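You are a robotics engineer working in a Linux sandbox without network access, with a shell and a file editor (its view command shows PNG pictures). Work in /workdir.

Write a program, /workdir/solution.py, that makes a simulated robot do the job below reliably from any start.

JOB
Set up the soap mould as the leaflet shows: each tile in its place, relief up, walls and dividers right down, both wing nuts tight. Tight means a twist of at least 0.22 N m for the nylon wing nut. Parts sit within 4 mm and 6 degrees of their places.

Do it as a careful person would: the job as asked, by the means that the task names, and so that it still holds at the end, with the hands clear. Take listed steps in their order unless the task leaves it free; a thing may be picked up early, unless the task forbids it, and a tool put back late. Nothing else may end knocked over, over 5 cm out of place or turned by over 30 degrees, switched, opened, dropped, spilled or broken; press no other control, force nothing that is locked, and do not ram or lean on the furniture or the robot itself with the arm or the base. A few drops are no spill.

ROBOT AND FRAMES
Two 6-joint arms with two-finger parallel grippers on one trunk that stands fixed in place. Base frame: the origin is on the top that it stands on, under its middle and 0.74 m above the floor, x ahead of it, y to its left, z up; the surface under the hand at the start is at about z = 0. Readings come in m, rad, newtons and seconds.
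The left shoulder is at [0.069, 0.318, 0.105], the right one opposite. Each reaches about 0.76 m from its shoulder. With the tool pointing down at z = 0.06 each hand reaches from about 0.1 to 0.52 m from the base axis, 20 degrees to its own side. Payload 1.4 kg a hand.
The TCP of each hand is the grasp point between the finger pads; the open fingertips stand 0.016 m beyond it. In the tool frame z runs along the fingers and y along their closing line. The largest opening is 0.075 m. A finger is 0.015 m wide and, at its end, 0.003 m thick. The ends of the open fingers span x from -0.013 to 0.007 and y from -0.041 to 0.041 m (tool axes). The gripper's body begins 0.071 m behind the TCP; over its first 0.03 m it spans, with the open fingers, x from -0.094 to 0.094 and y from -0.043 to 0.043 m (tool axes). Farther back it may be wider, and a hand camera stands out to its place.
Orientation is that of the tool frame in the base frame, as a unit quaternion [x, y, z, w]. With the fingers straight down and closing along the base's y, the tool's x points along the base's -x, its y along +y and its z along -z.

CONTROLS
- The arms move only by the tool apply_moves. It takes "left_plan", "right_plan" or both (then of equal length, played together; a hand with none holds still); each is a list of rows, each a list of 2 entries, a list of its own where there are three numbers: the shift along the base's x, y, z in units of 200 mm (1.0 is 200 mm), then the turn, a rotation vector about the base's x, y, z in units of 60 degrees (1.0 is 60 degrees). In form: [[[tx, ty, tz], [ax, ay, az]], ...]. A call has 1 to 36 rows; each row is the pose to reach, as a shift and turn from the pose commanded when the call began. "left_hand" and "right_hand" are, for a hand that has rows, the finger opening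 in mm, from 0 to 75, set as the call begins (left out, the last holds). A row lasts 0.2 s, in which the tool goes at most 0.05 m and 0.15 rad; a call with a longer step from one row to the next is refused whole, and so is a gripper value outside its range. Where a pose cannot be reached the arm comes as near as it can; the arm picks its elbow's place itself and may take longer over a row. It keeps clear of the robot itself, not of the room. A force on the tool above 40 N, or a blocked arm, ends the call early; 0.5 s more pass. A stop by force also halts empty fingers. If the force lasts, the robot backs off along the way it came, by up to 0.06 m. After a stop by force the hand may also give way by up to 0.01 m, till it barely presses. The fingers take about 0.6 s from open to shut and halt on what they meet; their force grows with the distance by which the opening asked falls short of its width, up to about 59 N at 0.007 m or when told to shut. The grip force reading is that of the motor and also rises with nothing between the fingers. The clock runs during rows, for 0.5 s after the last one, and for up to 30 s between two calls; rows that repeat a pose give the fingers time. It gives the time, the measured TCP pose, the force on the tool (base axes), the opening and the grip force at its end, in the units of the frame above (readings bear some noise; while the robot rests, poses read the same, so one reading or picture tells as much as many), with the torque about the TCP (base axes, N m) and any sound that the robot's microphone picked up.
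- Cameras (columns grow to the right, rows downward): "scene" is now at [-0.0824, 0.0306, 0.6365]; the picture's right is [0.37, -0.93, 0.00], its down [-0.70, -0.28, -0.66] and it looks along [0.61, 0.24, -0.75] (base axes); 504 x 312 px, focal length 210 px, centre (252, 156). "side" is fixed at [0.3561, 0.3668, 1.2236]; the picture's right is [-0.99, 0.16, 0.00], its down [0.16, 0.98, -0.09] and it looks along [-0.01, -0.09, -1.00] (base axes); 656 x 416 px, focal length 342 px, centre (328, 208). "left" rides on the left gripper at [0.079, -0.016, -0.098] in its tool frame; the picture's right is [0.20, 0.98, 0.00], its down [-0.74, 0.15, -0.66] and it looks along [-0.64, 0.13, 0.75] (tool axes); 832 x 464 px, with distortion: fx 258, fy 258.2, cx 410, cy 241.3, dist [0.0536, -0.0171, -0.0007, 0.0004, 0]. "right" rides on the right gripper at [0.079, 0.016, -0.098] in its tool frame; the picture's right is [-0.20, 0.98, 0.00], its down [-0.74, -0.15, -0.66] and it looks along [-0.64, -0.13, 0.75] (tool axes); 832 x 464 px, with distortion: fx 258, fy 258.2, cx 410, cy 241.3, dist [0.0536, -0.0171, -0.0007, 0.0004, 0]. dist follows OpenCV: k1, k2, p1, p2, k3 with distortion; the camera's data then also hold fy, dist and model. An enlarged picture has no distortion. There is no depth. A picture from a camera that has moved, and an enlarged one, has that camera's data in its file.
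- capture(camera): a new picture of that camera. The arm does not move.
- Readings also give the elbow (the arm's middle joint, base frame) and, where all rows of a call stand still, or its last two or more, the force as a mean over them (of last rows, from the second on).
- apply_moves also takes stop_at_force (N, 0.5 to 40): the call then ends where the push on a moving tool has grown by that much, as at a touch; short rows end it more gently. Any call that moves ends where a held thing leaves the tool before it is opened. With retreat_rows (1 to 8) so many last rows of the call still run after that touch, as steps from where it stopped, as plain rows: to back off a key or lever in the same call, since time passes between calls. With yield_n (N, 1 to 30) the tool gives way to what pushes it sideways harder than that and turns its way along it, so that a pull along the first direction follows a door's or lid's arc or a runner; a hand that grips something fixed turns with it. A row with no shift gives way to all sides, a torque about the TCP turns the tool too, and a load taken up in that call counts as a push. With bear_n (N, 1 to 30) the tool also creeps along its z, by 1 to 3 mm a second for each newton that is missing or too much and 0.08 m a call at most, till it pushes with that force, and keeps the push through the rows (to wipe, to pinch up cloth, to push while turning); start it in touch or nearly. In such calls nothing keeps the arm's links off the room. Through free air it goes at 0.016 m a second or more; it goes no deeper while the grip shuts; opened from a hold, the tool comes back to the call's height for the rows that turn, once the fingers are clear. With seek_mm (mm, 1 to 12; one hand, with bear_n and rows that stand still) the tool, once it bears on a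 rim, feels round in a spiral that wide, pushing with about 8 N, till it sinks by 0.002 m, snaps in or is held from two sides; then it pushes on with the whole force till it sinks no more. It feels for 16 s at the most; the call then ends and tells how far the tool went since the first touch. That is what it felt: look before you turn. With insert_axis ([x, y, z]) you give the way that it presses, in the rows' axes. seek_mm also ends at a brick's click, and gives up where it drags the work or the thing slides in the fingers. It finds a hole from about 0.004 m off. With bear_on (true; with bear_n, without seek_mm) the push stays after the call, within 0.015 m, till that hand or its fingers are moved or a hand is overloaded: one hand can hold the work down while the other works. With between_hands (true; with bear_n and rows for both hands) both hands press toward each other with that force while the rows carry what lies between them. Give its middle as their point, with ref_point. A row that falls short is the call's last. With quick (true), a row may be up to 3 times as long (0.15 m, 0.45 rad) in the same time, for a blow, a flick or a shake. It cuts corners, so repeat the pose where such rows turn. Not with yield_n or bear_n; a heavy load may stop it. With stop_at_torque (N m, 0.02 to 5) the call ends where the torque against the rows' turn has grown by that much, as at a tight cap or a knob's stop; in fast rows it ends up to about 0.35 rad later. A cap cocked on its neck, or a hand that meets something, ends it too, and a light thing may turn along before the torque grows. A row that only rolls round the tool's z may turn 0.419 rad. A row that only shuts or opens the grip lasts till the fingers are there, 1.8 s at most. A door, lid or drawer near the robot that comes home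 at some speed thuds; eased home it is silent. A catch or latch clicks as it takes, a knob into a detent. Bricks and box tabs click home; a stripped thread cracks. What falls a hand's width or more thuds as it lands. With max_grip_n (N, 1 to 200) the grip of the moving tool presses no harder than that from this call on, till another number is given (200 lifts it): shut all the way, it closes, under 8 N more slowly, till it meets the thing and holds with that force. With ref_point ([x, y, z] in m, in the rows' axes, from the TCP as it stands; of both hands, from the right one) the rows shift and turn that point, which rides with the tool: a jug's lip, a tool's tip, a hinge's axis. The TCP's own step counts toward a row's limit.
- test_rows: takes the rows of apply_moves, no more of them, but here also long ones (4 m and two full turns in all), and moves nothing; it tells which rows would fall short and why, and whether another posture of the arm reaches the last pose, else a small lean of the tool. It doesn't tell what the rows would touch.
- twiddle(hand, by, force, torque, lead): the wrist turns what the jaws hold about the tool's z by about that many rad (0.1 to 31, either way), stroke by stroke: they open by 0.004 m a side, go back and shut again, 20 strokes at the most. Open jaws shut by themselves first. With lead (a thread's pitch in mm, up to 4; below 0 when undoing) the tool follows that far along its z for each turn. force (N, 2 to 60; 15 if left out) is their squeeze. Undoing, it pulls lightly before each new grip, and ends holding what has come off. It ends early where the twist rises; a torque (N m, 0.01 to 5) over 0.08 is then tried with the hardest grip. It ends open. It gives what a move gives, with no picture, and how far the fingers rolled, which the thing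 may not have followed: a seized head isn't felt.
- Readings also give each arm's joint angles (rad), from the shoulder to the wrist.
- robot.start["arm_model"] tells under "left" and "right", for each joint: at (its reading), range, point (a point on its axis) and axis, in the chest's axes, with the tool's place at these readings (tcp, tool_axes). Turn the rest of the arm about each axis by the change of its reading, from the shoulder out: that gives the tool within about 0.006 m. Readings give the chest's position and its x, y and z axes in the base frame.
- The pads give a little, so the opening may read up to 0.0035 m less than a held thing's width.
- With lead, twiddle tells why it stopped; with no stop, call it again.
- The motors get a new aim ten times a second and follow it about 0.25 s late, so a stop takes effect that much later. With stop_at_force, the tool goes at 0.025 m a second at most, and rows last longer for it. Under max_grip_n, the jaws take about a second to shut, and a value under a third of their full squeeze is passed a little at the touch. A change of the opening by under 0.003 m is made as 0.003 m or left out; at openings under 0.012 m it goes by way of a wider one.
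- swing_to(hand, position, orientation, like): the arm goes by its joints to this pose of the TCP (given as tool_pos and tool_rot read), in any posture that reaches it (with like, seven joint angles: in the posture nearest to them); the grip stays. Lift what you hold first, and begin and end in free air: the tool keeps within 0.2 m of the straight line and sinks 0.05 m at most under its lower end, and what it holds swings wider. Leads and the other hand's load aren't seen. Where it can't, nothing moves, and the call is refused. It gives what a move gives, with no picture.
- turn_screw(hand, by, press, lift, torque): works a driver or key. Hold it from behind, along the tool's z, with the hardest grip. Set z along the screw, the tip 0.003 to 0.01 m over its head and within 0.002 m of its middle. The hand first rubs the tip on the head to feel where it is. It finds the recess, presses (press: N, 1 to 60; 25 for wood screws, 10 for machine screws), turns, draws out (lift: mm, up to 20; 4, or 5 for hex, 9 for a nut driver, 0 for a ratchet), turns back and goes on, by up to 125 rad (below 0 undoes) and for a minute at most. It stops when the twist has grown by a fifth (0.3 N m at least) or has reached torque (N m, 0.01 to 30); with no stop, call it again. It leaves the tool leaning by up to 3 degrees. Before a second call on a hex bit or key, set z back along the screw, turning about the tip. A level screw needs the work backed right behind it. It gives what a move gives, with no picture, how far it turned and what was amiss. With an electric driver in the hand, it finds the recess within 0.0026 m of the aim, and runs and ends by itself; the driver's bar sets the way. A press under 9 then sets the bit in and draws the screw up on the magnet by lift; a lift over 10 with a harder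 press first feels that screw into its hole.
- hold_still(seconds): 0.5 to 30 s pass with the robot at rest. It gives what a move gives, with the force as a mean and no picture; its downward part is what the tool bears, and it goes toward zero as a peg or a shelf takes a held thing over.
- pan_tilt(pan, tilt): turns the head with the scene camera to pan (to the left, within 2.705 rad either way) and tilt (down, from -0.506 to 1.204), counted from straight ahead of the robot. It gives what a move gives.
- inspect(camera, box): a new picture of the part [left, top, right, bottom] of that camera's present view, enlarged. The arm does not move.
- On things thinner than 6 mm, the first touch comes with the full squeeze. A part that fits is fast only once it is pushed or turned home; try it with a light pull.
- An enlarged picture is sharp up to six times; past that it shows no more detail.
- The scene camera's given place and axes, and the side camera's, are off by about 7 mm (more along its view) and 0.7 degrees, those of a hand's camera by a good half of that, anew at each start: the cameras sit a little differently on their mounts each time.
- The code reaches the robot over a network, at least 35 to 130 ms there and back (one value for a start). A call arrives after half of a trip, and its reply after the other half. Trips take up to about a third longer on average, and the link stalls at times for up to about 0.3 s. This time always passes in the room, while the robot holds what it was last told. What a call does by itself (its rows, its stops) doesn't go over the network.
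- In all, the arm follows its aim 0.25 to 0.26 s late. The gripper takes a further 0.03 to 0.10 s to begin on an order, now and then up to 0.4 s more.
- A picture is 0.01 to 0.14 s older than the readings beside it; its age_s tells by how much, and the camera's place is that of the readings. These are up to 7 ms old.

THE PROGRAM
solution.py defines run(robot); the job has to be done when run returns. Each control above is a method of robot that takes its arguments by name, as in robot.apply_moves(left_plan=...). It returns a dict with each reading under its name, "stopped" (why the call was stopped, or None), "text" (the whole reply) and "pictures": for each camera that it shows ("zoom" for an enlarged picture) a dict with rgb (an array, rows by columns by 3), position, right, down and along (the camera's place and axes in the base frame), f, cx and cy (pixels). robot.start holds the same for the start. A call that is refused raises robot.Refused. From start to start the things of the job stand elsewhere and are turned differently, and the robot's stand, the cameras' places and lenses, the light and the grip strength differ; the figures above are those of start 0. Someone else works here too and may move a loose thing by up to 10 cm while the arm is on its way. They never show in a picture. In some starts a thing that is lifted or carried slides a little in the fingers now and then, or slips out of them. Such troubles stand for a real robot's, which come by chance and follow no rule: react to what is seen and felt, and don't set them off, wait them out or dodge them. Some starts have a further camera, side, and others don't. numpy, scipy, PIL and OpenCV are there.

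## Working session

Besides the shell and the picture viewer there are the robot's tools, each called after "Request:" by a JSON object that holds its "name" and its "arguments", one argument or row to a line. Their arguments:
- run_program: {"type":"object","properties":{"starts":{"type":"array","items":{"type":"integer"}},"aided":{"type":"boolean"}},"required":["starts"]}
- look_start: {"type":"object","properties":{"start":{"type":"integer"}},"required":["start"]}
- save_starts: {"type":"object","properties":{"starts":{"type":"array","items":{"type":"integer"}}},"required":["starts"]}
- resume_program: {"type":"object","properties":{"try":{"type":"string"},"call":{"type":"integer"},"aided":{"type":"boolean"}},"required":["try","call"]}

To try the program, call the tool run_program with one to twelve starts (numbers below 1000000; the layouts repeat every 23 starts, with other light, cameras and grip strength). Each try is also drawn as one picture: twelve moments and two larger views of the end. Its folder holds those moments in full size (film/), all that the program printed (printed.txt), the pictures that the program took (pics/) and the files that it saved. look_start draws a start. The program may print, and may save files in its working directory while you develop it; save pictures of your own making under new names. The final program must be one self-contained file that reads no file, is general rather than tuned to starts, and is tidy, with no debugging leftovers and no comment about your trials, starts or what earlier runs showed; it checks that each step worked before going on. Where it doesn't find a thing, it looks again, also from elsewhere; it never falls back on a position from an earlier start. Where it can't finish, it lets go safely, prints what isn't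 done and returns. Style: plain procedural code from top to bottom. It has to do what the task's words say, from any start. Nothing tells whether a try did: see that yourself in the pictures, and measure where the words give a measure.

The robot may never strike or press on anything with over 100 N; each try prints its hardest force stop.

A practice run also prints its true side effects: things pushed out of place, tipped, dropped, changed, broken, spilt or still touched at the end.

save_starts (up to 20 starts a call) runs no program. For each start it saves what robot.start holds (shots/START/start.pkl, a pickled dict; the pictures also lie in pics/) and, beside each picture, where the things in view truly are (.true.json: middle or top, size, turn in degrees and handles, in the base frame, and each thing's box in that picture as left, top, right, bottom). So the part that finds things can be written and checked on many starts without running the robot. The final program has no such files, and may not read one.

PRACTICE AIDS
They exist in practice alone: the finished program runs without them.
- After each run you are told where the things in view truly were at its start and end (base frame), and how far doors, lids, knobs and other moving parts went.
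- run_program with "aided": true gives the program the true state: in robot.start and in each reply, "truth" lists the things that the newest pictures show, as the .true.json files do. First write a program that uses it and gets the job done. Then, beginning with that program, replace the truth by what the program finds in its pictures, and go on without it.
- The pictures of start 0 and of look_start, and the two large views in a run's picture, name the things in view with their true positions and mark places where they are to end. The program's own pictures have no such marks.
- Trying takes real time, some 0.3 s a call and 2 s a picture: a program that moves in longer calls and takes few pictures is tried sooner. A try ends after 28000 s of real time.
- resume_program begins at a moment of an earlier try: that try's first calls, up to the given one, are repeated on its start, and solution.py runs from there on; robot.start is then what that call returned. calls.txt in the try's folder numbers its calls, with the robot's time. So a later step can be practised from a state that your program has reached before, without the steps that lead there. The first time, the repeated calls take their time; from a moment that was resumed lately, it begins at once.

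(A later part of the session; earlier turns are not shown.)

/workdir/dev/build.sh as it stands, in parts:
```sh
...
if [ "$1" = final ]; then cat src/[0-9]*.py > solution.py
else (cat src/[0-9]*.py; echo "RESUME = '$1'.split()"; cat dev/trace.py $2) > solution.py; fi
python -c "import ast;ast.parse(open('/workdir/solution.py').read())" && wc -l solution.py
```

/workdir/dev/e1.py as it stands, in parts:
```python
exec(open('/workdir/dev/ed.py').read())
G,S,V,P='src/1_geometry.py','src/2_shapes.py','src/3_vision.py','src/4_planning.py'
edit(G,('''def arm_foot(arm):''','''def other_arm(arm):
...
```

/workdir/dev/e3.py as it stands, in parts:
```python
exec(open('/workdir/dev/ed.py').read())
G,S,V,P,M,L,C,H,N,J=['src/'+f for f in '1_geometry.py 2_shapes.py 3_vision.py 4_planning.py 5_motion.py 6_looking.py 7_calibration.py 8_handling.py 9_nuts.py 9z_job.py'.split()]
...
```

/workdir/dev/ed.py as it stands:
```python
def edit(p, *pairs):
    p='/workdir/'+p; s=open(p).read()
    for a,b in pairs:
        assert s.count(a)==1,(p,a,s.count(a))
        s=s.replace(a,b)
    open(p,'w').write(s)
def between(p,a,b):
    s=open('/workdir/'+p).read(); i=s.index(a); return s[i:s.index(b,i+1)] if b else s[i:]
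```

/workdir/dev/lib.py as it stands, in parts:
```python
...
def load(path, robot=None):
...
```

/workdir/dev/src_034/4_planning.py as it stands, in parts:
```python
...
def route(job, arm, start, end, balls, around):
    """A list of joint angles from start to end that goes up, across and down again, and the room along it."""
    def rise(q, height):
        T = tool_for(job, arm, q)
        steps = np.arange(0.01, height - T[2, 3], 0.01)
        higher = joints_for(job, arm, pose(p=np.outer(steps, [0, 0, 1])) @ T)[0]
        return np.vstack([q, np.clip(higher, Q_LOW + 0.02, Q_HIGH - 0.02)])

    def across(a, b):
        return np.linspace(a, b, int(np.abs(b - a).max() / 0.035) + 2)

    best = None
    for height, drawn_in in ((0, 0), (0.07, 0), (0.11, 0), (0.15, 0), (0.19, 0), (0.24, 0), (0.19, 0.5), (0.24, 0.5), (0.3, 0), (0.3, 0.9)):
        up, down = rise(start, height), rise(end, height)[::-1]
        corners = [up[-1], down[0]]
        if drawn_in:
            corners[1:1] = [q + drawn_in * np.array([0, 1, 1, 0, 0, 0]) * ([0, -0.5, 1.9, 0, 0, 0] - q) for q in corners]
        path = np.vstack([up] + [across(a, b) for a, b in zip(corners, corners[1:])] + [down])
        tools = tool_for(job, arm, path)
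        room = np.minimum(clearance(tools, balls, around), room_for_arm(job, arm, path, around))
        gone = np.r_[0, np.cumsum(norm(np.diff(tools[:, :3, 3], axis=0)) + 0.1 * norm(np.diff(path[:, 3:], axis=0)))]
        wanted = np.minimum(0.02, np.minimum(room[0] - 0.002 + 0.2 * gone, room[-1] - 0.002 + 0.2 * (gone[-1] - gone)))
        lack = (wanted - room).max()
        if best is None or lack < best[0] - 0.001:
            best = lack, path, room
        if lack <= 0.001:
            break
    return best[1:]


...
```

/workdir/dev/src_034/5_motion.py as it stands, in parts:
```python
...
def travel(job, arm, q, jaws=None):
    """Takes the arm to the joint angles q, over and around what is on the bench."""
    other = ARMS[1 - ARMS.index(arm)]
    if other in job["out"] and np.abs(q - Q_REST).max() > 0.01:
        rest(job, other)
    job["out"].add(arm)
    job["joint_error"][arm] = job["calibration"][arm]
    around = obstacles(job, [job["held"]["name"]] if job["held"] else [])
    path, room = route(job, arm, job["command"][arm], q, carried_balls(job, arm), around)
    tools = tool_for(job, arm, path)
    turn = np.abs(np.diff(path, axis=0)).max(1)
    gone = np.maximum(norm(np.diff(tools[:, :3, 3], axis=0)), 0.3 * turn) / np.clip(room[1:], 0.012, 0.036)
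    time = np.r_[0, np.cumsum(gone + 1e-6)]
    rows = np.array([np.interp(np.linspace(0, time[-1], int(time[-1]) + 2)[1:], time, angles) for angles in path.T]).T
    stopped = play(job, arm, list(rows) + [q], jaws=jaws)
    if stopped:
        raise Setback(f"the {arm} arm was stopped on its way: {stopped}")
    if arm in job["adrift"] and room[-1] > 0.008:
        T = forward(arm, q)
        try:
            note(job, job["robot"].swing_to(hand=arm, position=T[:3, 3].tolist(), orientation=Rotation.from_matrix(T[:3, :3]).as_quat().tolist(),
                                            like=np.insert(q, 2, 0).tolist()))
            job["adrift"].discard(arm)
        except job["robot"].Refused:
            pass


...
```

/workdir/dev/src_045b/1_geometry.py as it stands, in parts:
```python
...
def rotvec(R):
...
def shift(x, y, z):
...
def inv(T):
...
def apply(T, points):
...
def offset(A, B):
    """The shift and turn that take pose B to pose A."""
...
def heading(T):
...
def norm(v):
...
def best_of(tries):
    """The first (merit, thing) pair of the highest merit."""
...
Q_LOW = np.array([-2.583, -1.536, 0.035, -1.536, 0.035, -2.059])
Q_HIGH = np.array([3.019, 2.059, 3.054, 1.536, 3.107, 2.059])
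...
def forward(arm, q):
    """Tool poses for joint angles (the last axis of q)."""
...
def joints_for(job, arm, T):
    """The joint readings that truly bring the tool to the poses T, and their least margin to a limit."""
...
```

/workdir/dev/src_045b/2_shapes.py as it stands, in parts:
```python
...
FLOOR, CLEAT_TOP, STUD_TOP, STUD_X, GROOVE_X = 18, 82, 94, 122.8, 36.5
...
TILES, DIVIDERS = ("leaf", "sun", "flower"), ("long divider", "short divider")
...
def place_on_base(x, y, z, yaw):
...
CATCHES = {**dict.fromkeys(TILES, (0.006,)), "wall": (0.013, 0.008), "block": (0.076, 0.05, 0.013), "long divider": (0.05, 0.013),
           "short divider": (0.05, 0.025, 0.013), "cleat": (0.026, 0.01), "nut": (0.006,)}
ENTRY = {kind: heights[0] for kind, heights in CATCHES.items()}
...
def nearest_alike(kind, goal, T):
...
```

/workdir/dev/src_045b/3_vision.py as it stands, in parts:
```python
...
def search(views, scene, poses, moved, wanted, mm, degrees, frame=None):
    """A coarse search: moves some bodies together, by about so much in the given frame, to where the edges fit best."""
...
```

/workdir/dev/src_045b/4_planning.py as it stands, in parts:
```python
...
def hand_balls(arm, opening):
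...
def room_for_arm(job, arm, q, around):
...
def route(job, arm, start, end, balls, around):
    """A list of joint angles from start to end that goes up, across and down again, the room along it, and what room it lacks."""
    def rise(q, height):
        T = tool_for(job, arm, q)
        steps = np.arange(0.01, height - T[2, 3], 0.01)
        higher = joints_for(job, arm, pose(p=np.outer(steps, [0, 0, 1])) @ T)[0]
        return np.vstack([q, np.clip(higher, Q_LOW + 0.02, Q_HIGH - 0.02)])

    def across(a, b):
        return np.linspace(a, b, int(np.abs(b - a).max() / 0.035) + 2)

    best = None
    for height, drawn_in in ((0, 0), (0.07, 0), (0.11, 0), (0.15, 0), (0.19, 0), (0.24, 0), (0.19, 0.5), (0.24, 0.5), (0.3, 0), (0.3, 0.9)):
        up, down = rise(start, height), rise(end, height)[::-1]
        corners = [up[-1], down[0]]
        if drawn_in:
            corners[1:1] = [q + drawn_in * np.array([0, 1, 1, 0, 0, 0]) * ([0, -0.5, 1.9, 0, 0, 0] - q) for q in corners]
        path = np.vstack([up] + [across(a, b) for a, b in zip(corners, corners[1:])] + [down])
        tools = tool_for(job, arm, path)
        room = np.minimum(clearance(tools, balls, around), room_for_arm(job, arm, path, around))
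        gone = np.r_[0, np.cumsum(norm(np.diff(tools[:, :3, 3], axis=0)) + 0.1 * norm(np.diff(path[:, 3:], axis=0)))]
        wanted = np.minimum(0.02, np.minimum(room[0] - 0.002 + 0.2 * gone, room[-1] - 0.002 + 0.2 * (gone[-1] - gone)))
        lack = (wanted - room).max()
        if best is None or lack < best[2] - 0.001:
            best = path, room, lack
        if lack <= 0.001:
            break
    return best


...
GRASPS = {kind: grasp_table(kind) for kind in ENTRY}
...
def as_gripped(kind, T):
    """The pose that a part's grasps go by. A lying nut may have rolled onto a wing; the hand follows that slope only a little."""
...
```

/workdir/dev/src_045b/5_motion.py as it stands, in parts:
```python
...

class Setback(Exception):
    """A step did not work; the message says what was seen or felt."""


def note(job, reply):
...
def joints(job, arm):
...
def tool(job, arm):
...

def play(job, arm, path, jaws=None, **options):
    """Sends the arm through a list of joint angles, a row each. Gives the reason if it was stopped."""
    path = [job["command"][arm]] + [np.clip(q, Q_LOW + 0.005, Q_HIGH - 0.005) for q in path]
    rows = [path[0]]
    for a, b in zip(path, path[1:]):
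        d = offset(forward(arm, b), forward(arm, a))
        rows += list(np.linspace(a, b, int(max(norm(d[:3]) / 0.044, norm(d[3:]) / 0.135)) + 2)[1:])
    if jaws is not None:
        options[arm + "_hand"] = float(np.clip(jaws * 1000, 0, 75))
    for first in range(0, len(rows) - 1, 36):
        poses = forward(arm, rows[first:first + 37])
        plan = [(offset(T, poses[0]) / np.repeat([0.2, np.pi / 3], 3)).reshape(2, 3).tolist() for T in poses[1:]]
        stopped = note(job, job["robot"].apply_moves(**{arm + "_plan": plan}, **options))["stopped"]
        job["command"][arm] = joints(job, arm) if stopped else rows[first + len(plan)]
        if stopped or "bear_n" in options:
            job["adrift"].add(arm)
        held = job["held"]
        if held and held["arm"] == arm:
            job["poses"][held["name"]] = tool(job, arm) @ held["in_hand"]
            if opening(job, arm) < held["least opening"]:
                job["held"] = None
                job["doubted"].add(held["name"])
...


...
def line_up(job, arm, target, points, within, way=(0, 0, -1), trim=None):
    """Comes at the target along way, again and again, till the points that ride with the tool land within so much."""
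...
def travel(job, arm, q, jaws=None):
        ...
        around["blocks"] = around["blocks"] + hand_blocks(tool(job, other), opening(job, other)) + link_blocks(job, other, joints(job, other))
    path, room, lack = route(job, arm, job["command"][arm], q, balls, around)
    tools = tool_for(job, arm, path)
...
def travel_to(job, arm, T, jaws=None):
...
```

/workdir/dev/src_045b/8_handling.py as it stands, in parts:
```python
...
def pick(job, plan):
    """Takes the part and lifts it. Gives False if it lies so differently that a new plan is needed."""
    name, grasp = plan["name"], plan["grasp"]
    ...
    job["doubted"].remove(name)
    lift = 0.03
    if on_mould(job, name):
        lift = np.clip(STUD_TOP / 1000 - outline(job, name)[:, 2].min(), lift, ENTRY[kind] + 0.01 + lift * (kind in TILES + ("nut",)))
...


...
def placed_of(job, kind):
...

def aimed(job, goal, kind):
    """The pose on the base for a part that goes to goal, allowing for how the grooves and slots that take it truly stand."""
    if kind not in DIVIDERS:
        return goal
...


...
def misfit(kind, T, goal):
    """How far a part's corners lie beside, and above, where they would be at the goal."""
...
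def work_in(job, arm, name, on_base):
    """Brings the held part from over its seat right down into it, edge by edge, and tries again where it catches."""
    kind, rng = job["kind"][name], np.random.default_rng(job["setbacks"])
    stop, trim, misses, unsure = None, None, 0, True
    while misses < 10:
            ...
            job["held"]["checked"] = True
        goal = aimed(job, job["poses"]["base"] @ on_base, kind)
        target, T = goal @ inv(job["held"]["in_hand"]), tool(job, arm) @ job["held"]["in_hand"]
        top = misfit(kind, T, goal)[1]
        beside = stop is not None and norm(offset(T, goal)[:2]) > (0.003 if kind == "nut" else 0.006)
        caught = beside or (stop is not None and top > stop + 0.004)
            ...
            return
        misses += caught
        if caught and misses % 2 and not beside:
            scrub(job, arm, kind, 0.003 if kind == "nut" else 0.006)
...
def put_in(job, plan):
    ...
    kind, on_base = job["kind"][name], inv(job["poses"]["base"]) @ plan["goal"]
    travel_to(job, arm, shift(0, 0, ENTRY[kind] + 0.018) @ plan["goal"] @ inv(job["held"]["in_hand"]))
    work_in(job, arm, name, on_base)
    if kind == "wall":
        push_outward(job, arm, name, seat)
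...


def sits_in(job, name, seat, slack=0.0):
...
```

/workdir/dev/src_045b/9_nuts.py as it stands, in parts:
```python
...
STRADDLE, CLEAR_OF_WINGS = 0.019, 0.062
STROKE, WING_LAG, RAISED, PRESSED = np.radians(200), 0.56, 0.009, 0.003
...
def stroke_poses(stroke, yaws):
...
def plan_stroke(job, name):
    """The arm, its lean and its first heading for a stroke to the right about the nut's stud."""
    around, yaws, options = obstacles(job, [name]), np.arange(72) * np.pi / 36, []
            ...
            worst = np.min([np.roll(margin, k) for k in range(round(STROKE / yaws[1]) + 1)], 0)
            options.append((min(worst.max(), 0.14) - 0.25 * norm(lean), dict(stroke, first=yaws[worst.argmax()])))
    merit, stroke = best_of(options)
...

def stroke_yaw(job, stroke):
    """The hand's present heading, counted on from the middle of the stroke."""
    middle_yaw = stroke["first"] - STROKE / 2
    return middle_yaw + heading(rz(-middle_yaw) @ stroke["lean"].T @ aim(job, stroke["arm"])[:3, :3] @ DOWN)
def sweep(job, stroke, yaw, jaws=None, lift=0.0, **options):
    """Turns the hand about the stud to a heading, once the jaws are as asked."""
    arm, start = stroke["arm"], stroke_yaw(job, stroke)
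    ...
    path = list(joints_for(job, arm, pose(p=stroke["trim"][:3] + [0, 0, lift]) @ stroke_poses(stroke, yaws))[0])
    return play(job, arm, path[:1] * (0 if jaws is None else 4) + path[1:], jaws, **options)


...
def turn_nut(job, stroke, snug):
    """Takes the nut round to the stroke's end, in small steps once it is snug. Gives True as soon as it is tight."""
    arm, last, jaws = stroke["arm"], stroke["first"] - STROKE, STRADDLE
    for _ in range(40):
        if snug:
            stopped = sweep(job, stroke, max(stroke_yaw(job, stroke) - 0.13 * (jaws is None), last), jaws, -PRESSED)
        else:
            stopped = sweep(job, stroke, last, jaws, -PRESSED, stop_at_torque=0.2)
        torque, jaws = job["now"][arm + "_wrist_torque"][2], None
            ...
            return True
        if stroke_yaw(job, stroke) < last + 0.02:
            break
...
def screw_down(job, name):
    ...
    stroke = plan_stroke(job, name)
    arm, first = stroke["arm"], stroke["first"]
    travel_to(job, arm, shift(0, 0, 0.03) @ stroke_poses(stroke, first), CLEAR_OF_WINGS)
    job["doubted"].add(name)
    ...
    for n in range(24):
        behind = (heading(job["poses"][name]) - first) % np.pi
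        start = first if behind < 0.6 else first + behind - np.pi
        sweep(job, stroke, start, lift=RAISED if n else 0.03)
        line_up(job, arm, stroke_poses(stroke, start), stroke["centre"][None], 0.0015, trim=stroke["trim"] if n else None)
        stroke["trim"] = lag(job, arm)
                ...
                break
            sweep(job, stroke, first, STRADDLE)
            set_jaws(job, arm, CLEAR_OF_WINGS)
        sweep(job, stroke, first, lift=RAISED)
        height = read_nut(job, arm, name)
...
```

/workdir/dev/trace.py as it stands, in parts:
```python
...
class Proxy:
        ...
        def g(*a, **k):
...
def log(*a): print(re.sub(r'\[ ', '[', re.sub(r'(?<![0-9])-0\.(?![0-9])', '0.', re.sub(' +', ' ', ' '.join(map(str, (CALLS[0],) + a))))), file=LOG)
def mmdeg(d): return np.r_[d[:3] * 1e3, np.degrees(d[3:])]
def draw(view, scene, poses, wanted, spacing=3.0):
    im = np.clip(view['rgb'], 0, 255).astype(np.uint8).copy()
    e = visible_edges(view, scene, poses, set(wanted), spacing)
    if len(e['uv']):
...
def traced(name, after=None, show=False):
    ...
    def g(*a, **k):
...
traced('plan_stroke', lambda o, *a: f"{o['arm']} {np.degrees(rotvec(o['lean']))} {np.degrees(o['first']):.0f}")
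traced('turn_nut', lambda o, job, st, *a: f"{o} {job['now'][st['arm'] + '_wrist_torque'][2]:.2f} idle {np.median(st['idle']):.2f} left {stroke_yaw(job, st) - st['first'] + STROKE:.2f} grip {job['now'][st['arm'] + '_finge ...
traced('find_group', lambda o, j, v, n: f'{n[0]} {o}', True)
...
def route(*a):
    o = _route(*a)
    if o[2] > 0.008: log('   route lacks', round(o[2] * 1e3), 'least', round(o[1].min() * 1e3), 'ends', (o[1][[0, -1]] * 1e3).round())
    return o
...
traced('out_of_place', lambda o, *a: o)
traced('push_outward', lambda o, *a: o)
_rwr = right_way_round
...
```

```bash
cd /workdir; python - <<'E'
exec(open('/workdir/dev/ed.py').read())
edit('src/5_motion.py',
 ('''class Setback(Exception):''','''OUT_OF_REACH = "out of reach"


class Setback(Exception):'''),
 (between('src/5_motion.py','def play(','        job["command"][arm] = joints(job, arm) if'),'''def rows_between(arm, a, b):
    """Joint angles that lead from a to b in steps that a row can take."""
    d = offset(forward(arm, b), forward(arm, a))
    steps = np.linspace(a, b, int(max(norm(d[:3]) / 0.044, norm(d[3:]) / 0.135, np.abs(b - a).max() / 0.3)) + 2)
    return [b] if len(steps) == 2 else [q for pair in zip(steps, steps[1:]) for q in rows_between(arm, *pair)]


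def play(job, arm, path, jaws=None, **options):
    """Sends the arm through a list of joint angles, a row each. Gives the reason if it was stopped or fell short."""
    path = [job["command"][arm]] + [np.clip(q, Q_LOW + 0.005, Q_HIGH - 0.005) for q in path]
    rows = path[:1] + [q for pair in zip(path, path[1:]) for q in rows_between(arm, *pair)]
    if jaws is not None:
        options[arm + "_hand"] = float(np.clip(jaws * 1000, 0, 75))
    for first in range(0, len(rows) - 1, 36):
        poses = forward(arm, rows[first:first + 37])
        plan = [(offset(T, poses[0]) / np.repeat([0.2, np.pi / 3], 3)).reshape(2, 3).tolist() for T in poses[1:]]
        stopped = note(job, job["robot"].apply_moves(**{arm + "_plan": plan}, **options))["stopped"]
        if OUT_OF_REACH in job["now"]["text"] and np.abs(joints(job, arm) - rows[first + len(plan)]).max() > 0.12:
            stopped = stopped or OUT_OF_REACH
'''),
 ('if stopped or "bear_n" in options:','if stopped or OUT_OF_REACH in job["now"]["text"]:'),
 ('path, room, lack = route(','path, room = route('))
edit('src/4_planning.py',
 ('''goes up, across and down again, the room along it, and what room it lacks."""''','''goes up, across and down again, and the room along it."""'''),
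 ('''        if lack <= 0.001:
            break
    return best
''','''        if lack <= 0.001:
            break
    return best[:2]
'''))
edit('dev/trace.py',("    if o[2] > 0.008: log('   route lacks', round(o[2] * 1e3), 'least',","    if o[1].min() < min(o[1][0], o[1][-1], 0.012) - 0.004: log('   route lacks', 'least',"),
 ("{stroke_yaw(job, st) - st['first'] + STROKE:.2f}","{stroke_yaw(job, st) - st['last']:.2f} of {st['first'] - st['last']:.2f}"))
edit('src/9_nuts.py',
 ('''            options.append((min(worst.max(), 0.14) - 0.25 * norm(lean), dict(stroke, first=yaws[worst.argmax()])))''',
  '''            first = yaws[worst.argmax()]
            options.append((min(worst.max(), 0.14) - 0.25 * norm(lean), dict(stroke, first=first, last=first - STROKE)))'''),
 ('its lean and its first heading for','its lean and its first and last heading for'),
 ('middle_yaw = stroke["first"] - STROKE / 2','middle_yaw = (stroke["first"] + stroke["last"]) / 2'),
 ('''    """Turns the hand about the stud to a heading, once the jaws are as asked."""''','''    """Turns the hand about the stud to a heading, once the jaws are as asked. Shortens the stroke where the arm falls short."""'''),
 ('''    return play(job, arm, path[:1] * (0 if jaws is None else 4) + path[1:], jaws, **options)
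''','''    stopped = play(job, arm, path[:1] * (0 if jaws is None else 4) + path[1:], jaws, **options)
    if stopped != OUT_OF_REACH:
        return stopped
    end = "last" if yaw < start else "first"
    stroke[end] = stroke_yaw(job, stroke) + 0.05 * np.sign(start - yaw)
    if stroke["first"] - stroke["last"] < 1.8:
        job["failed"].setdefault("stroke", []).append(stroke)
        raise Setback(f"the {arm} hand has too little room to turn the wing nut")
    return sweep(job, stroke, stroke[end], lift=lift)
'''),
 ('''    arm, last, jaws = stroke["arm"], stroke["first"] - STROKE, STRADDLE''','''    arm, jaws = stroke["arm"], STRADDLE'''),
 ('0.13 * (jaws is None), last), jaws','0.13 * (jaws is None), stroke["last"]), jaws'),
 ('sweep(job, stroke, last, jaws, -PRESSED','sweep(job, stroke, stroke["last"], jaws, -PRESSED'),
 ('< last + 0.02:','< stroke["last"] + 0.02:'),
 ('''    arm, first = stroke["arm"], stroke["first"]
    travel_to(job, arm, shift(0, 0, 0.03) @ stroke_poses(stroke, first), CLEAR_OF_WINGS)''','''    arm = stroke["arm"]
    travel_to(job, arm, shift(0, 0, 0.03) @ stroke_poses(stroke, stroke["first"]), CLEAR_OF_WINGS)'''),
 ('''        behind = (heading(job["poses"][name]) - first) % np.pi
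        start = first if behind < 0.6 else first + behind - np.pi
        sweep(job, stroke, start, lift=RAISED if n else 0.03)
        line_up(job, arm, stroke_poses(stroke, start), stroke''','''        behind = (heading(job["poses"][name]) - stroke["first"]) % np.pi
        sweep(job, stroke, stroke["first"] + (behind - np.pi) * (behind > (1.75 if n else 0.6)), lift=RAISED if n else 0.03)
        line_up(job, arm, stroke_poses(stroke, stroke_yaw(job, stroke)), stroke'''),
 ('sweep(job, stroke, first, STRADDLE)','sweep(job, stroke, stroke["first"], STRADDLE)'),
 ('sweep(job, stroke, first, lift=RAISED)','sweep(job, stroke, stroke["first"], lift=RAISED)'))
E
bash dev/tr.sh 045_start101 386 75 230
```

```text
386 ==== next_move t=621 real=549 placed=9 443MB
386 plan_move block 2 left g1000 seat cost 1.2 [341 124 17]
389 fit sight x1 left | block 2 0.97/208 [0.3 0.1 0. 0. 0. 0.1]
391 line_up [-0.8 -0.6 -0.8 0.3 0.2 -0.5] F[0 -1 1] lag[-1 1 -2]
393 set_jaws left 0.0 -> 29.8 50.0 at [175.6 123.1 39.8] F[0 0 2] lag[-1 0 -1]
397 loc x1 left | base 0.51/360 [0.1 2.8 0. 0. 0.2 0.5] | block 2 0.94/270 [-0.1 0.4 -0.2 -0.4 -0.1 0.2]
397 misfit block [5.9 93.5] [-4. 2.1 93.3 0.1 -0.3 -1.5]
400 line_up [0.5 -0.1 -2.1 0.2 0.3 0.3] F[1 -2 0] lag[1 0 2]
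401 lower [0.3 0.2 0.1 0.2 0.4 0.3] z 127.5 F[2 -1 1] lag[0 0 2]
401 misfit block [0.6 70.5] [0.2 0.3 70.1 0.4 0. 0.3]
403 lower [0.3 -0.7 5.5 -0.3 -0.5 0.1] z 106.9 F[2 -2 7] lag[0 1 -8]
405 loc x1 left | block 2 0.91/250 [0.7 -0.2 -0.3 0.1 0.6 0. ]
405 misfit block [1.6 49.6] [0.9 -0.6 49.6 0. 0. 0.4]
406 scrub z 107.9 F[-2 0 5] lag[-1 1 -9]
407 lower [1.6 0.3 5.4 -0.7 -0.7 0.2] z 106.7 F[-1 0 9] lag[-1 1 -14]
409 loc x1 left | block 2 0.86/252 [0.5 0.1 -0.4 -0.1 1.4 0. ]
409 misfit block [1.7 50.8] [0.2 -1. 50.2 0.6 0.1 0.1]
411 line_up [0.5 0. -1.5 0.2 0.5 0.2] F[1 -1 1] lag[0 0 3]
414 lower [0.1 -0.6 5.2 -0.6 -1.1 -0.1] z 106.1 F[1 1 6] lag[0 1 -10]
416 loc x1 left | block 2 0.83/256 [0.2 -0.1 0. 0.2 0.1 -0.1]
416 misfit block [1.3 49.9] [0.6 -1. 48.9 -1.1 0.1 0. ]
417 scrub z 105.6 F[-2 1 3] lag[0 1 -9]
418 lower [0.6 0.2 4.3 -0.9 -0.8 0. ] z 105.4 F[-3 2 6] lag[-1 1 -14]
420 loc x1 left | block 2 0.81/237 [0. -0.1 -0.1 0.1 0.2 0.1]
420 misfit block [1.3 49.7] [-0.2 -1.2 48.7 -1. 0.4 -0.1]
423 line_up [-0.2 -0.1 2.8 -0.5 -0.6 -0.2] F[1 -1 0] lag[0 1 -3]
424 lower [-0.2 -0.1 6.9 -0.5 -0.7 -0.1] z 107.5 F[1 -1 6] lag[0 1 -10]
426 loc x1 left | block 2 0.91/259 [-0.1 0.1 -0.1 -0.1 -0.1 0. ]
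426 misfit block [1. 51.2] [0.8 -0.1 50.3 -0.9 -0.1 0.1]
427 scrub z 105.3 F[-2 0 4] lag[-1 1 -8]
428 lower [1.1 0.5 4.5 -0.5 -1.3 0.5] z 105.0 F[-2 1 7] lag[-2 1 -12]
430 loc x1 left | block 2 0.79/237 [0. 0.1 0. 0. 0.1 0.1]
430 misfit block [1.5 49.9] [0.1 -1.3 48.6 -1.3 -0.3 0.2]
433 line_up [0.3 -0.1 1.1 0.1 0.1 0.3] F[0 -2 0] lag[0 1 -4]
434 lower [0.9 -0.2 6.2 -0.1 -0.4 0.4] z 106.9 F[-2 0 6] lag[-1 1 -10]
436 loc x1 left | block 2 0.86/254 [-0.1 -0.1 -0.1 0. -0.1 0. ]
436 misfit block [1.7 50.3] [0.6 -1.3 49.9 -0.4 -0.1 0.2]
437 scrub z 106.0 F[0 0 8] lag[0 2 -9]
438 lower [0.2 -0.9 4.9 -0.7 -0.3 -0.2] z 105.6 F[-1 1 8] lag[0 2 -14]
440 loc x1 left | block 2 0.80/250 [0.2 -0.1 0. 0. -0.1 0. ]
440 misfit block [1.2 49.6] [-0.5 -1. 48.7 -0.8 0.5 0. ]
442 line_up [-0.2 0.6 -1. -0.5 -0.1 0. ] F[0 -1 -1] lag[0 0 -3]
443 lower [-0.2 0.5 6.1 0. 0.1 -0.1] z 106.5 F[2 -1 7] lag[0 0 -9]
445 loc x1 left | block 2 0.91/263 [-0.3 0.1 0. 0. -0.1 -0.2]
445 misfit block [0.7 49.6] [0.5 0.2 49.6 -0.1 0.1 0.1]
446 scrub z 103.3 F[0 -1 4] lag[-1 1 -6]
447 lower [1.6 -0.9 2.4 -0.3 -0.3 0.7] z 102.8 F[1 -2 8] lag[-2 2 -8]
447 misfit block [2.3 46.4] [0.1 -2. 46. -0.4 0.1 0.7]
448 lower [1.2 -1.3 5.1 -0.6 -0.9 0.5] z 102.3 F[0 0 8] lag[-2 3 -13]
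450 loc x1 left | block 2 0.81/255 [2.5 0.2 -1.1 -0.2 4.5 -0.1]
450 misfit block [3.2 49.4] [-0.4 0.3 46.3 3.4 -0.2 0.6]
454 line_up [0.5 0. 0.2 0.4 0.1 0. ] F[1 0 1] lag[-2 0 1]
455 lower [0.7 -0.1 7. -0.1 -0.7 0. ] z 106.5 F[2 -1 6] lag[-2 0 -5]
455 !!!! the block does not go in
455 ==== take_stock t=733 real=688 placed=9 443MB
467 fit find_group x1 head | base 0.77/933 [-2.8 -0.1 0.1 -0.1 0. -0.1] | block 1 0.76/155 [0.3 0. 0.1 0. 0.2 0.4]
467 find_group base True
467 out_of_place []
467 out_of_place []
467 survey 2 views 
467 out_of_place []
467 ==== next_move t=741 real=703 placed=9 491MB
467 plan_move block 2 left g1000 seat cost 0.6 [338 127 17]
470 loc x1 left | block 2 0.92/211 [0.1 0. -0.3 0. 0.2 0. ]
470 misfit block [2.7 97.5] [1.1 -1.8 96.7 -0.8 0.1 0.5]
472 line_up [0.2 -0.2 0.3 0.1 0.3 0.1] F[0 1 1] lag[0 0 -3]
473 lower [-0.1 0.1 -3.2 0.2 0.2 0.1] z 122.6 F[2 0 1] lag[1 0 0]
473 misfit block [0.5 67.1] [0. 0.5 66.8 0.3 0. 0.1]
474 lower [-0.1 0. 5.2 0. 0. 0.1] z 105.0 F[0 0 5] lag[1 0 -5]
476 loc x1 left | block 2 0.91/229 [0. 0. 0.1 0. 0.1 0. ]
476 misfit block [0.7 49.4] [-0.3 -0.5 49.3 0.1 0. 0. ]
477 scrub z 103.1 F[1 0 3] lag[0 0 -3]
479 lower [1.5 -0.2 2.5 0. -0.4 -0.1] z 102.4 F[0 -1 6] lag[-2 0 -9]
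479 misfit block [1.9 46.9] [0.8 -1.5 46.5 -0.4 -0.2 -0.1]
480 lower [1.2 -1.1 4.4 -0.4 -1. -0.2] z 101.2 F[1 0 9] lag[-2 1 -13]
```

```bash
cd /workdir; python - <<'E'
exec(open('/workdir/dev/ed.py').read())
edit('src/9_nuts.py',
 ('''            first = yaws[worst.argmax()]
            options.append((min(worst.max(), 0.14) - 0.25 * norm(lean), dict(stroke, first=first, last=first - STROKE)))
    merit, stroke = best_of(options)
    if merit < -0.03:
        raise Setback("no hand has room to turn the wing nut")
    return stroke
''','''            merit, first = min(worst.max(), 0.14) - 0.25 * norm(lean), yaws[worst.argmax()]
            tried = sum(arm == other["arm"] and norm(rotvec(other["lean"]) - lean) < 0.1 for other in job["failed"].get("stroke", []))
            options += [(merit - 0.2 * tried, dict(stroke, first=first, last=first - STROKE))] * int(merit > -0.15)
    if not options:
        raise Setback("no hand has room to turn the wing nut")
    return best_of(options)[1]
'''))
E
cat > dev/p4.py <<'E'
exec(open('/workdir/dev/lib.py').read())
for run in sys.argv[1:]:
    print(run)
    for f in sorted(glob.glob(f'runs/{run}/state_*.pkl')):
        job=load(f)
        w=placed_of(job,'wall')
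        if w and len(placed_of(job,'long divider'))==0:
            B=inv(job['poses']['base']); out=[]
            for T in w:
                T=B@T; T=nearest_alike('wall',T,place_on_base(0,59*np.sign(T[1,3]),18,0 if T[1,3]>0 else np.pi))
                out.append(np.abs(apply(T,[(-0.123,-0.007,0.05),(0.123,-0.007,0.05),(0,-0.007,0)])[:,1])[[0,1,2] if T[1,3]>0 else [1,0,2]]*1e3)
            print(' ',f[-8:-4],len(job['placed']),*[np.round(o,1) for o in out])
E
python dev/p4.py 045_start101 045_start52 045_start54 045_start94 045_start96 044_start69 044_start70
```

```text
045_start101
  0309 7 [52.4 52.3 52.5]
  0341 8 [52.  52.1 51.9] [51.9 52.2 52.2]
  0370 9 [52.  52.3 52.6] [52.3 52.2 52.2]
  0386 9 [52.  52.3 52.6] [52.3 52.2 52.2]
  0455 9 [51.3 51.4 51.5] [52.2 50.4 51.9]
  0467 9 [51.5 51.1 51.4] [51.5 50.2 51.3]
  0529 9 [51.8 51.3 51.6] [52.4 50.4 51.7]
  0541 9 [51.9 50.8 51.4] [51.6 50.2 51.3]
  0548 9 [51.9 50.8 51.4] [51.6 50.2 51.3]
  0579 9 [52.  50.8 51.5] [51.7 50.1 51.3]
  0653 9 [51.8 51.1 51.7] [52.  50.7 51.9]
  0666 9 [51.6 50.9 51.3] [51.2 51.1 51.5]
  0792 9 [51.6 50.9 51.3] [52.6 51.6 52. ]
  0804 9 [52.3 51.9 52. ] [50.6 50.9 51.2]
  0810 9 [52.3 51.9 52. ] [50.6 50.9 51.2]
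  0841 9 [52.3 52.1 52.1] [50.6 50.8 51.1]
  0884 10 [52.6 52.2 52.3] [51.4 51.6 52.2]
045_start52
  0247 7 [51.7 51.9 51.8]
  0260 7 [51.7 51.9 51.8]
  0281 7 [49.8 52.2 51.2]
  0289 7 [49.8 52.2 51.2]
  0323 8 [50.2 52.  51.2] [51.7 52.1 52. ]
  0387 8 [51.  51.3 51.2] [52.  52.1 52.5]
  0399 8 [50.8 50.9 50.9] [51.8 52.1 51.3]
  0431 9 [52.  51.1 51.5] [51.9 52.2 52.6]
  0456 10 [51.5 51.5 51.5] [52.2 52.  52.6]
045_start54
  0239 7 [51.8 52.3 51.9]
  0275 8 [52.2 52.  51.9] [52.  52.1 52.2]
  0299 9 [52.2 52.1 52.2] [52.  52.2 52.8]
  0313 9 [52.2 52.1 52.2] [52.  52.2 52.8]
  0343 10 [52.4 52.3 52.3] [51.7 52.4 52.4]
045_start94
  0274 7 [51.9 51.4 51.7]
  0325 8 [52.2 51.1 51.5] [52.  52.1 52.1]
  0356 9 [51.9 51.4 51.8] [52.3 52.1 52.9]
  0375 9 [51.9 51.4 51.8] [52.3 52.1 52.9]
  0405 10 [52.5 51.7 52.1] [52.2 52.1 52.6]
045_start96
  0296 7 [52.1 51.8 51.9]
  0352 8 [52.3 52.1 52.1] [51.7 51.5 51.6]
  0380 9 [52.5 52.  52.4] [51.6 52.2 52.4]
  0411 10 [52.4 52.3 52.3] [51.  51.4 51.9]
044_start69
  0345 7 [52.1 51.5 51.9]
  0387 8 [51.9 52.2 51.9] [51.5 52.1 51.8]
  0410 9 [52.3 52.1 52.8] [52.  52.5 52.2]
  0424 9 [52.3 52.1 52.8] [52.  52.5 52.2]
  0454 10 [52.1 52.3 52.8] [52.  51.9 52. ]
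044_start70
  0238 7 [51.8 51.9 51.7]
  0276 8 [52.1 52.1 52.1] [51.3 52.2 51.8]
  0303 9 [51.9 51.4 51.7] [52.1 52.2 52.8]
  0328 10 [52.5 52.  52.3] [52.  52.5 52.7]
```

```bash
cd /workdir; python - <<'E'
exec(open('/workdir/dev/ed.py').read())
edit('src/8_handling.py',
 ('''    lift = 0.03
    if on_mould''','''    if kind == "wall" and "seat" in plan and sits_in(job, name, plan["seat"], 0.002):
        return True
    lift = 0.03
    if on_mould'''),
 ('''"""Takes the part and lifts it. Gives''','''"""Takes the part and lifts it, unless it is a wall that needs just a push. Gives'''),
 ('''def aimed(job, goal, kind):
    """The pose on the base for a part that goes to goal, allowing for how the grooves and slots that take it truly stand."""
    if kind not in DIVIDERS:''','''def wall_faces(job, goal):
    """For each wall, how far to the side of an end block's seat its inner face stands."""
    ends = [(k * STUD_X / 1000, -0.007, 0.025) for k in (-1, 1)]
    return {name: min(apply(inv(goal) @ job["poses"][name], ends), key=norm)[1] for name in job["placed"] if job["kind"][name] == "wall"}


def aimed(job, goal, kind, T):
    """Where to take a part that is at T and goes to goal, allowing for how the walls, grooves and slots that take it truly stand."""
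    if kind == "block" and T[2, 3] - goal[2, 3] < ENTRY[kind] - 0.003:
        return goal @ shift(0, np.clip(1.5 * sum(wall_faces(job, goal).values()), -0.0015, 0.0015), 0)
    if kind not in DIVIDERS:'''),
 ('''    stop, trim, misses, unsure = None, None, 0, True''','''    stop, trim, misses, jams, unsure = None, None, 0, 0, True'''),
 ('''        goal = aimed(job, job["poses"]["base"] @ on_base, kind)
        target, T = goal @ inv(job["held"]["in_hand"]), tool(job, arm) @ job["held"]["in_hand"]
        top = misfit(kind, T, goal)[1]
''','''        T = tool(job, arm) @ job["held"]["in_hand"]
        goal = aimed(job, job["poses"]["base"] @ on_base, kind, T)
        target, top = goal @ inv(job["held"]["in_hand"]), misfit(kind, T, goal)[1]
'''),
 ('''        misses += caught
        if caught and misses % 2 and not beside:''','''        on_walls = caught and kind == "block" and abs(top - CATCHES[kind][1]) < 0.005
        misses, jams = misses + caught, jams + on_walls
        if jams == 3:
            faces = wall_faces(job, job["poses"]["base"] @ on_base)
            del job["placed"][min(faces, key=lambda wall: abs(faces[wall]))]
            raise Setback("a wall stands too far in for the end block")
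        if caught and misses % 2 and not (beside or on_walls):'''),
 ('''    travel_to(job, arm, shift(0, 0, ENTRY[kind] + 0.018) @ plan["goal"] @ inv(job["held"]["in_hand"]))
    work_in(job, arm, name, on_base)
    if kind == "wall":''','''    if kind != "wall" or not sits_in(job, name, seat, 0.002):
        travel_to(job, arm, shift(0, 0, ENTRY[kind] + 0.018) @ plan["goal"] @ inv(job["held"]["in_hand"]))
        work_in(job, arm, name, on_base)
    if kind == "wall":'''))
edit('dev/trace.py',("traced('push_outward'","traced('wall_faces', lambda o, *a: np.array(list(o.values())) * 1e3)\ntraced('push_outward'"))
E
grep -h -B4 "fingers do not get around" runs/04[45]*/trace.txt | grep -v "^--\|fit sight\|====" | cut -c1-150 | head -50
```

```text
1142 line_up [0.2 -0.6 2.9 -0.1 -0.4 0.3] F[-3 -6 14] lag[1 -2 -8]
1143 STOPPED apply_moves stopped in row 3 (left hand): the force on the tool changed by as much as was asked; the commanded pose now lies on the row's
1143 lower [-0.2 -1.8 15.7 -0.3 -0.6 0.4] z 28.7 F[0 -6 11] lag[0 0 0]
1143 !!!! the fingers do not get around the nut
1436 line_up [-0.4 0.7 2.6 0.1 -0.1 0.4] F[-2 -4 7] lag[1 -3 -8]
1437 STOPPED apply_moves stopped in row 3 (left hand): the force on the tool changed by as much as was asked; the commanded pose now lies on the row's
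1437 lower [-0.9 0.2 15.4 0.1 -0.4 0.5] z 28.4 F[0 -1 1] lag[0 0 0]
1437 !!!! the fingers do not get around the nut
520 plan_move nut 1 right g89 seat cost 5.2 [150 -4 88]
524 line_up [-0.8 -0.5 -1. -0.3 0.1 -0.3] F[0 1 0] lag[0 -3 -1]
525 lower [0.8 -0.5 9.4 0.1 0.2 0.4] z 21.8 F[-1 1 7] lag[-1 -3 -10]
525 !!!! the fingers do not get around the nut
542 plan_move nut 1 right g90 seat cost 6.2 [387 -56 87]
553 line_up [1.5 2.1 3.5 0.5 -0.3 0.1] F[3 10 25] lag[-8 -15 -28]
554 lower [0.4 1.8 13.3 0.4 0.4 0.1] z 25.7 F[0 10 34] lag[-8 -15 -41]
554 !!!! the fingers do not get around the nut
854 plan_move nut 1 right g90 seat cost 4.9 [344 -80 87]
863 line_up [1.6 0.1 2.9 0.2 -0.2 0.3] F[4 2 19] lag[-9 -2 -16]
864 lower [0.6 0.1 12.9 0.1 1.2 0.3] z 25.5 F[6 3 30] lag[-9 -2 -29]
864 !!!! the fingers do not get around the nut
452 plan_move short divider 2 left g32 seat cost 6.5 [252 -17 17]
456 line_up [0. 0.9 1.4 0.2 -0.7 -0.2] F[-1 0 1] lag[0 -2 -4]
459 !!!! the fingers do not get around the short divider
871 plan_move nut 2 right g89 seat cost 5.2 [410 -7 87]
876 line_up [-0.1 0.3 -1. 0.1 0.2 -0.1] F[0 0 1] lag[-2 2 -3]
877 lower [-0.3 0.5 9.4 0.1 0.2 -0.1] z 22.3 F[-1 -2 8] lag[-2 2 -12]
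877 !!!! the fingers do not get around the nut
894 plan_move nut 2 right g90 seat cost 6.6 [410 -7 87]
903 line_up [1.5 -0.2 2.7 -0.3 -0.4 -0.4] F[3 -4 14] lag[-7 4 -19]
904 lower [2.3 -0.5 13.6 -0.1 -0.4 -0.3] z 26.1 F[0 -6 22] lag[-9 5 -33]
904 !!!! the fingers do not get around the nut
```

```bash
cd /workdir; python - <<'E'
import glob,re
rows=[]
for f in sorted(glob.glob('runs/04[45]*/trace.txt')):
    L=open(f).read().split('\n')
    for i,l in enumerate(L):
        m=re.search(r'plan_move nut \d (\w+) g(\w+) (\w+)',l)
        if m:
            seg=[]
            for x in L[i+1:i+8]:
                if '====' in x: break
                seg.append(x)
                if 'set_jaws' in x or '!!!!' in x: break
            lo=[x for x in seg if ' lower ' in x]
            if lo and any('sight' in x for x in seg): print(f[5:18].split('/')[0],l.split()[0],m.group(1)[0],m.group(2),lo[0].split('lower')[1][:90],'|',re.sub(r'.*-> ','',seg[-1])[:12])
E
```

```text
044_start69 716 r 43  [1.1 0.4 3. 0.5 -0.2 0.2] z 16.9 F[-1 -1 2] lag[-3 -1 -16] | 36.6 59.0 at
044_start69 884 l 59  [-0.2 1.1 4.4 0.4 0.1 0. ] z 19.0 F[2 0 8] lag[-2 -2 -15] | 37.0 58.9 at
044_start69 905 l 54  [0.3 -0.7 3.4 -0.6 0.7 -0.1] z 18.2 F[3 2 6] lag[-2 2 -11] | 36.6 58.7 at
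044_start69 1137 l 90  [-0.2 -1.8 15.7 -0.3 -0.6 0.4] z 28.7 F[0 -6 11] lag[0 0 0] | 1143 !!!! th
044_start69 1175 l 42  [0.6 -0.5 3.5 0.1 0.1 0.1] z 18.3 F[-4 -2 9] lag[0 -2 -7] | 36.6 58.9 at
044_start69 1432 l 6  [-0.9 0.2 15.4 0.1 -0.4 0.5] z 28.4 F[0 -1 1] lag[0 0 0] | 1437 !!!! th
044_start69 1469 l 7  [-0.3 0.4 6.4 -0.2 -0.2 0.4] z 19.8 F[-3 -6 14] lag[2 -3 -9] | 36.6 58.7 at
044_start70 507 l 42  [0. -0.5 3.7 -0.2 0. -0.1] z 18.6 F[0 1 6] lag[-2 1 -17] | 36.6 58.2 at
044_start70 624 r 41  [-0.1 0.1 2.8 -0.2 -0.2 0.2] z 18.4 F[-2 -1 4] lag[0 -3 -16] | 37.0 57.9 at
044_start72 647 l 42  [0.6 -0.2 2.9 -0.3 -0.1 0. ] z 17.8 F[-3 2 8] lag[-1 0 -14] | 36.7 58.3 at
044_start72 804 l None  [0.3 0.4 6.2 0.1 -0.1 -0.1] z 20.0 F[2 -1 6] lag[-2 0 -11] | 11.2 57.7 at
044_start72 837 l 54  [-0.5 -0.3 3.2 0.4 0. 0. ] z 18.2 F[-4 1 8] lag[-2 0 -8] | 36.7 58.7 at
044_start76 571 l 42  [-0.1 -0.2 3.4 0. 0. 0. ] z 18.2 F[-2 1 6] lag[-2 2 -10] | 36.7 56.6 at
044_start76 683 r 35  [1.8 0.1 4.8 0.4 -0.7 0.2] z 19.0 F[2 2 5] lag[-2 -1 -4] | 36.7 56.1 at
044_start76 704 r 42  [-0.8 0. 3.5 0. -0.1 0.1] z 18.3 F[-3 2 8] lag[-2 -1 -8] | 36.7 56.1 at
044_start81 582 l 42  [-0.9 -0.1 4.1 -0.1 -0.1 0. ] z 19.0 F[1 1 5] lag[-1 1 -10] | 36.8 50.9 at
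044_start81 725 l 82  [-0.8 0.5 4.7 0.1 0. 0.3] z 18.2 F[0 0 5] lag[0 2 -10] | 36.8 51.4 at
044_start81 740 l 89  [1.3 1.1 5.1 1.3 0.6 -0.5] z 18.5 F[2 -3 7] lag[-4 -1 -19] | 37.0 50.8 at
044_start88 635 l 41  [1.6 0.4 5.4 -0.2 -0.5 -0.1] z 20.2 F[3 -2 5] lag[-2 0 -7] | 36.9 50.7 at
044_start88 748 l 84  [1.2 -0.8 3.5 -0.1 -0.5 0.2] z 16.1 F[3 -1 7] lag[-2 4 -14] | 36.9 51.2 at
044_start88 764 l 89  [0.3 0.5 7.7 -0.1 -0.5 0.2] z 21.4 F[-3 -1 6] lag[1 -1 -9] | 36.9 50.8 at
045_start101 1069 l 40  [-0.2 -0.3 3.8 -0.1 0.2 0. ] z 19.0 F[1 0 7] lag[-1 3 -17] | 36.8 49.8 at
045_start101 1227 r 84  [-0.4 0.6 8.3 -0.1 -0.1 0.5] z 21.2 F[4 3 8] lag[-4 0 -16] | 36.8 50.0 at
045_start101 1245 r 42  [1.1 -0.8 3.4 -0.3 -0.5 0. ] z 17.6 F[1 1 4] lag[-6 1 -10] | 36.8 50.5 at
045_start52 648 l 83  [1.5 0.6 4.5 0.1 -0.2 0.4] z 18.1 F[1 -1 6] lag[-1 3 -10] | 36.8 57.5 at
045_start52 662 l 89  [0.3 -1. 7.3 -0.1 0.1 0. ] z 20.2 F[-1 2 8] lag[-2 0 -9] | 36.8 57.8 at
045_start52 858 r 82  [0.3 0.1 4.4 0.2 -0.3 0. ] z 18.3 F[4 2 7] lag[0 -2 -10] | 36.8 58.6 at
045_start52 875 l 42  [1.2 -1.2 3.9 -0.3 -0.4 0.2] z 18.2 F[-7 5 14] lag[-3 3 -11] | 36.8 58.2 at
045_start54 504 r 80  [3.7 1.2 4.7 0. -0.6 -0.1] z 18.7 F[1 -1 8] lag[-5 -1 -14] | 36.8 52.0 at
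045_start54 520 r 89  [0.8 -0.5 9.4 0.1 0.2 0.4] z 21.8 F[-1 1 7] lag[-1 -3 -10] | 525 !!!! the
045_start54 542 r 90  [0.4 1.8 13.3 0.4 0.4 0.1] z 25.7 F[0 10 34] lag[-8 -15 -41] | 554 !!!! the
045_start54 571 r 88  [1.4 0.1 5. 0.3 -0.3 0.1] z 18.5 F[2 2 6] lag[-1 -3 -6] | 36.8 52.3 at
045_start54 839 l None  [-0.1 0. 4.7 -0.2 0.1 -0.1] z 19.6 F[-3 2 5] lag[-3 0 -11] | 13.3 51.7 at
045_start54 875 l 84  [0.7 -0.5 5.5 -0.1 -0.1 0. ] z 18.4 F[1 0 5] lag[-2 3 -7] | 36.8 52.4 at
045_start54 889 l 89  [0.5 -0.1 6. 0.3 -0.1 0. ] z 18.9 F[-1 -1 6] lag[-4 4 -7] | 36.8 52.6 at
045_start94 579 r 34  [-0.1 -0.6 6.3 0.2 -0.6 -0.1] z 19.8 F[0 1 5] lag[1 1 -17] | 36.8 50.3 at
045_start94 601 l 42  [0.4 -0.1 3.9 -0.2 0. 0. ] z 18.1 F[-1 1 5] lag[1 2 -16] | 36.8 49.4 at
045_start94 819 r 40  [-0.1 0.8 4.3 0.2 -0.1 0.3] z 19.5 F[0 -2 6] lag[-2 0 -15] | 36.8 49.4 at
045_start94 854 r 90  [0.6 0.1 12.9 0.1 1.2 0.3] z 25.5 F[6 3 30] lag[-9 -2 -29] | 864 !!!! the
045_start94 881 r 41  [-0.4 -0.7 6.7 -0.3 -0.1 0.1] z 21.7 F[0 2 10] lag[-3 1 -9] | 36.8 50.0 at
045_start96 645 l 42  [0.9 -0.1 4.4 -0.3 -0.4 0. ] z 18.6 F[-3 2 2] lag[-4 1 -17] | 36.8 55.6 at
045_start96 822 r None  [0.5 0.9 5.9 0. -0.1 0.1] z 21.6 F[2 2 6] lag[-1 -2 -10] | 13.3 55.8 at
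045_start96 855 r 83  [-0.7 -0.4 5.3 0. 0.2 0.2] z 19.0 F[1 2 6] lag[0 -2 -9] | 36.8 55.8 at
045_start96 871 r 89  [-0.3 0.5 9.4 0.1 0.2 -0.1] z 22.3 F[-1 -2 8] lag[-2 2 -12] | 877 !!!! the
045_start96 894 r 90  [2.3 -0.5 13.6 -0.1 -0.4 -0.3] z 26.1 F[0 -6 22] lag[-9 5 -33] | 904 !!!! the
045_start96 921 r 41  [2. -0.9 5.4 -0.2 -0.6 -0.2] z 20.3 F[-1 -1 5] lag[-4 3 -8] | 36.7 55.9 at
```

```bash
cd /workdir; cat > dev/p5.py <<'E'
exec(open('/workdir/dev/lib.py').read())
for run,st,g,arm in (('045_start54','0520',89,'right'),('045_start54','0542',90,'right'),('045_start96','0871',89,'right'),('045_start96','0894',90,'right'),('044_start69','1137',90,'left'),('044_start69','1432',6,'left'),('044_start69','1469',7,'left'),('045_start54','0571',88,'right'),('045_start54','0889',89,'left'),('044_start81','0740',89,'left'),('045_start101','1227',84,'right'),('044_start88','0764',89,'left')):
    job=load(f'runs/{run}/state_{st}.pkl')
    name=[l for l in open(f'runs/{run}/trace.txt') if l.startswith(f'{int(st)} plan_move')][0].split('plan_move ')[1][:5]
    T=job['poses'][name]; tl=as_gripped('nut',T)@GRASPS['nut']['tool'][g]
    B=hand_balls(arm,0.055); P=apply(tl,B[:,:3]); h=P[:,2]-B[:,3]
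    far=B[:,2]<-0.014
    k=np.nonzero(far)[0][h[far].argmin()]
    q=joints_for(job,arm,tl)[0]
    print(run,st,g,arm,'z',(tl[:3,3]*1e3).round(),'up in tool',tl[2,:3].round(2),'lean',round(np.degrees(np.arccos(-tl[2,2]))),'tip',round(h[~far].min()*1e3,1),'body',round(h[k]*1e3,1),(B[k]*1e3).round(),'arm',round(room_for_arm(job,arm,q[None],{})[0]*1e3))
E
python dev/p5.py
```

```text
045_start54 0520 89 right z [ 285. -390.   17.] up in tool [ 0.61  0.   -0.79] lean 37 tip 1.3 body 8.8 [-27. -31. -16.   4.] arm 40
045_start54 0542 90 right z [ 282. -388.   23.] up in tool [ 0.66  0.07 -0.74] lean 42 tip 5.2 body 9.0 [-80. -42. -80.  17.] arm 40
045_start96 0871 89 right z [ 321. -210.   17.] up in tool [ 0.61 -0.   -0.79] lean 38 tip 1.3 body 8.8 [-27. -31. -16.   4.] arm 40
045_start96 0894 90 right z [ 321. -211.   17.] up in tool [ 0.7  -0.01 -0.71] lean 44 tip 1.4 body 0.2 [-80.  42. -80.  17.] arm 40
044_start69 1137 90 left z [171. 517.  17.] up in tool [ 0.7   0.01 -0.72] lean 44 tip 1.4 body 1.0 [-80. -42. -80.  17.] arm 40
044_start69 1432 6 left z [167. 556.  17.] up in tool [ 0.69  0.01 -0.72] lean 44 tip 1.6 body 2.2 [-80. -42. -80.  17.] arm 40
044_start69 1469 7 left z [169. 557.  18.] up in tool [ 0.59  0.01 -0.81] lean 36 tip 1.5 body 9.8 [-27. -34. -16.   4.] arm 40
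045_start54 0571 88 right z [ 282. -391.   18.] up in tool [ 0.5   0.01 -0.87] lean 30 tip 1.3 body 13.6 [-27. -34. -16.   4.] arm 40
045_start54 0889 89 left z [386. 428.  17.] up in tool [ 0.61 -0.   -0.79] lean 38 tip 1.3 body 8.8 [-27. -31. -16.   4.] arm 40
044_start81 0740 89 left z [321. 552.  17.] up in tool [ 0.61 -0.   -0.79] lean 37 tip 1.3 body 8.8 [-27. -31. -16.   4.] arm 40
045_start101 1227 84 right z [425. -26.  17.] up in tool [-0.01  0.01 -1.  ] lean 1 tip 1.2 body 28.7 [  5. -34. -16.   4.] arm 40
044_start88 0764 89 left z [131. 525.  17.] up in tool [ 0.61 -0.   -0.79] lean 38 tip 1.3 body 8.8 [-27. -31. -16.   4.] arm 40
```

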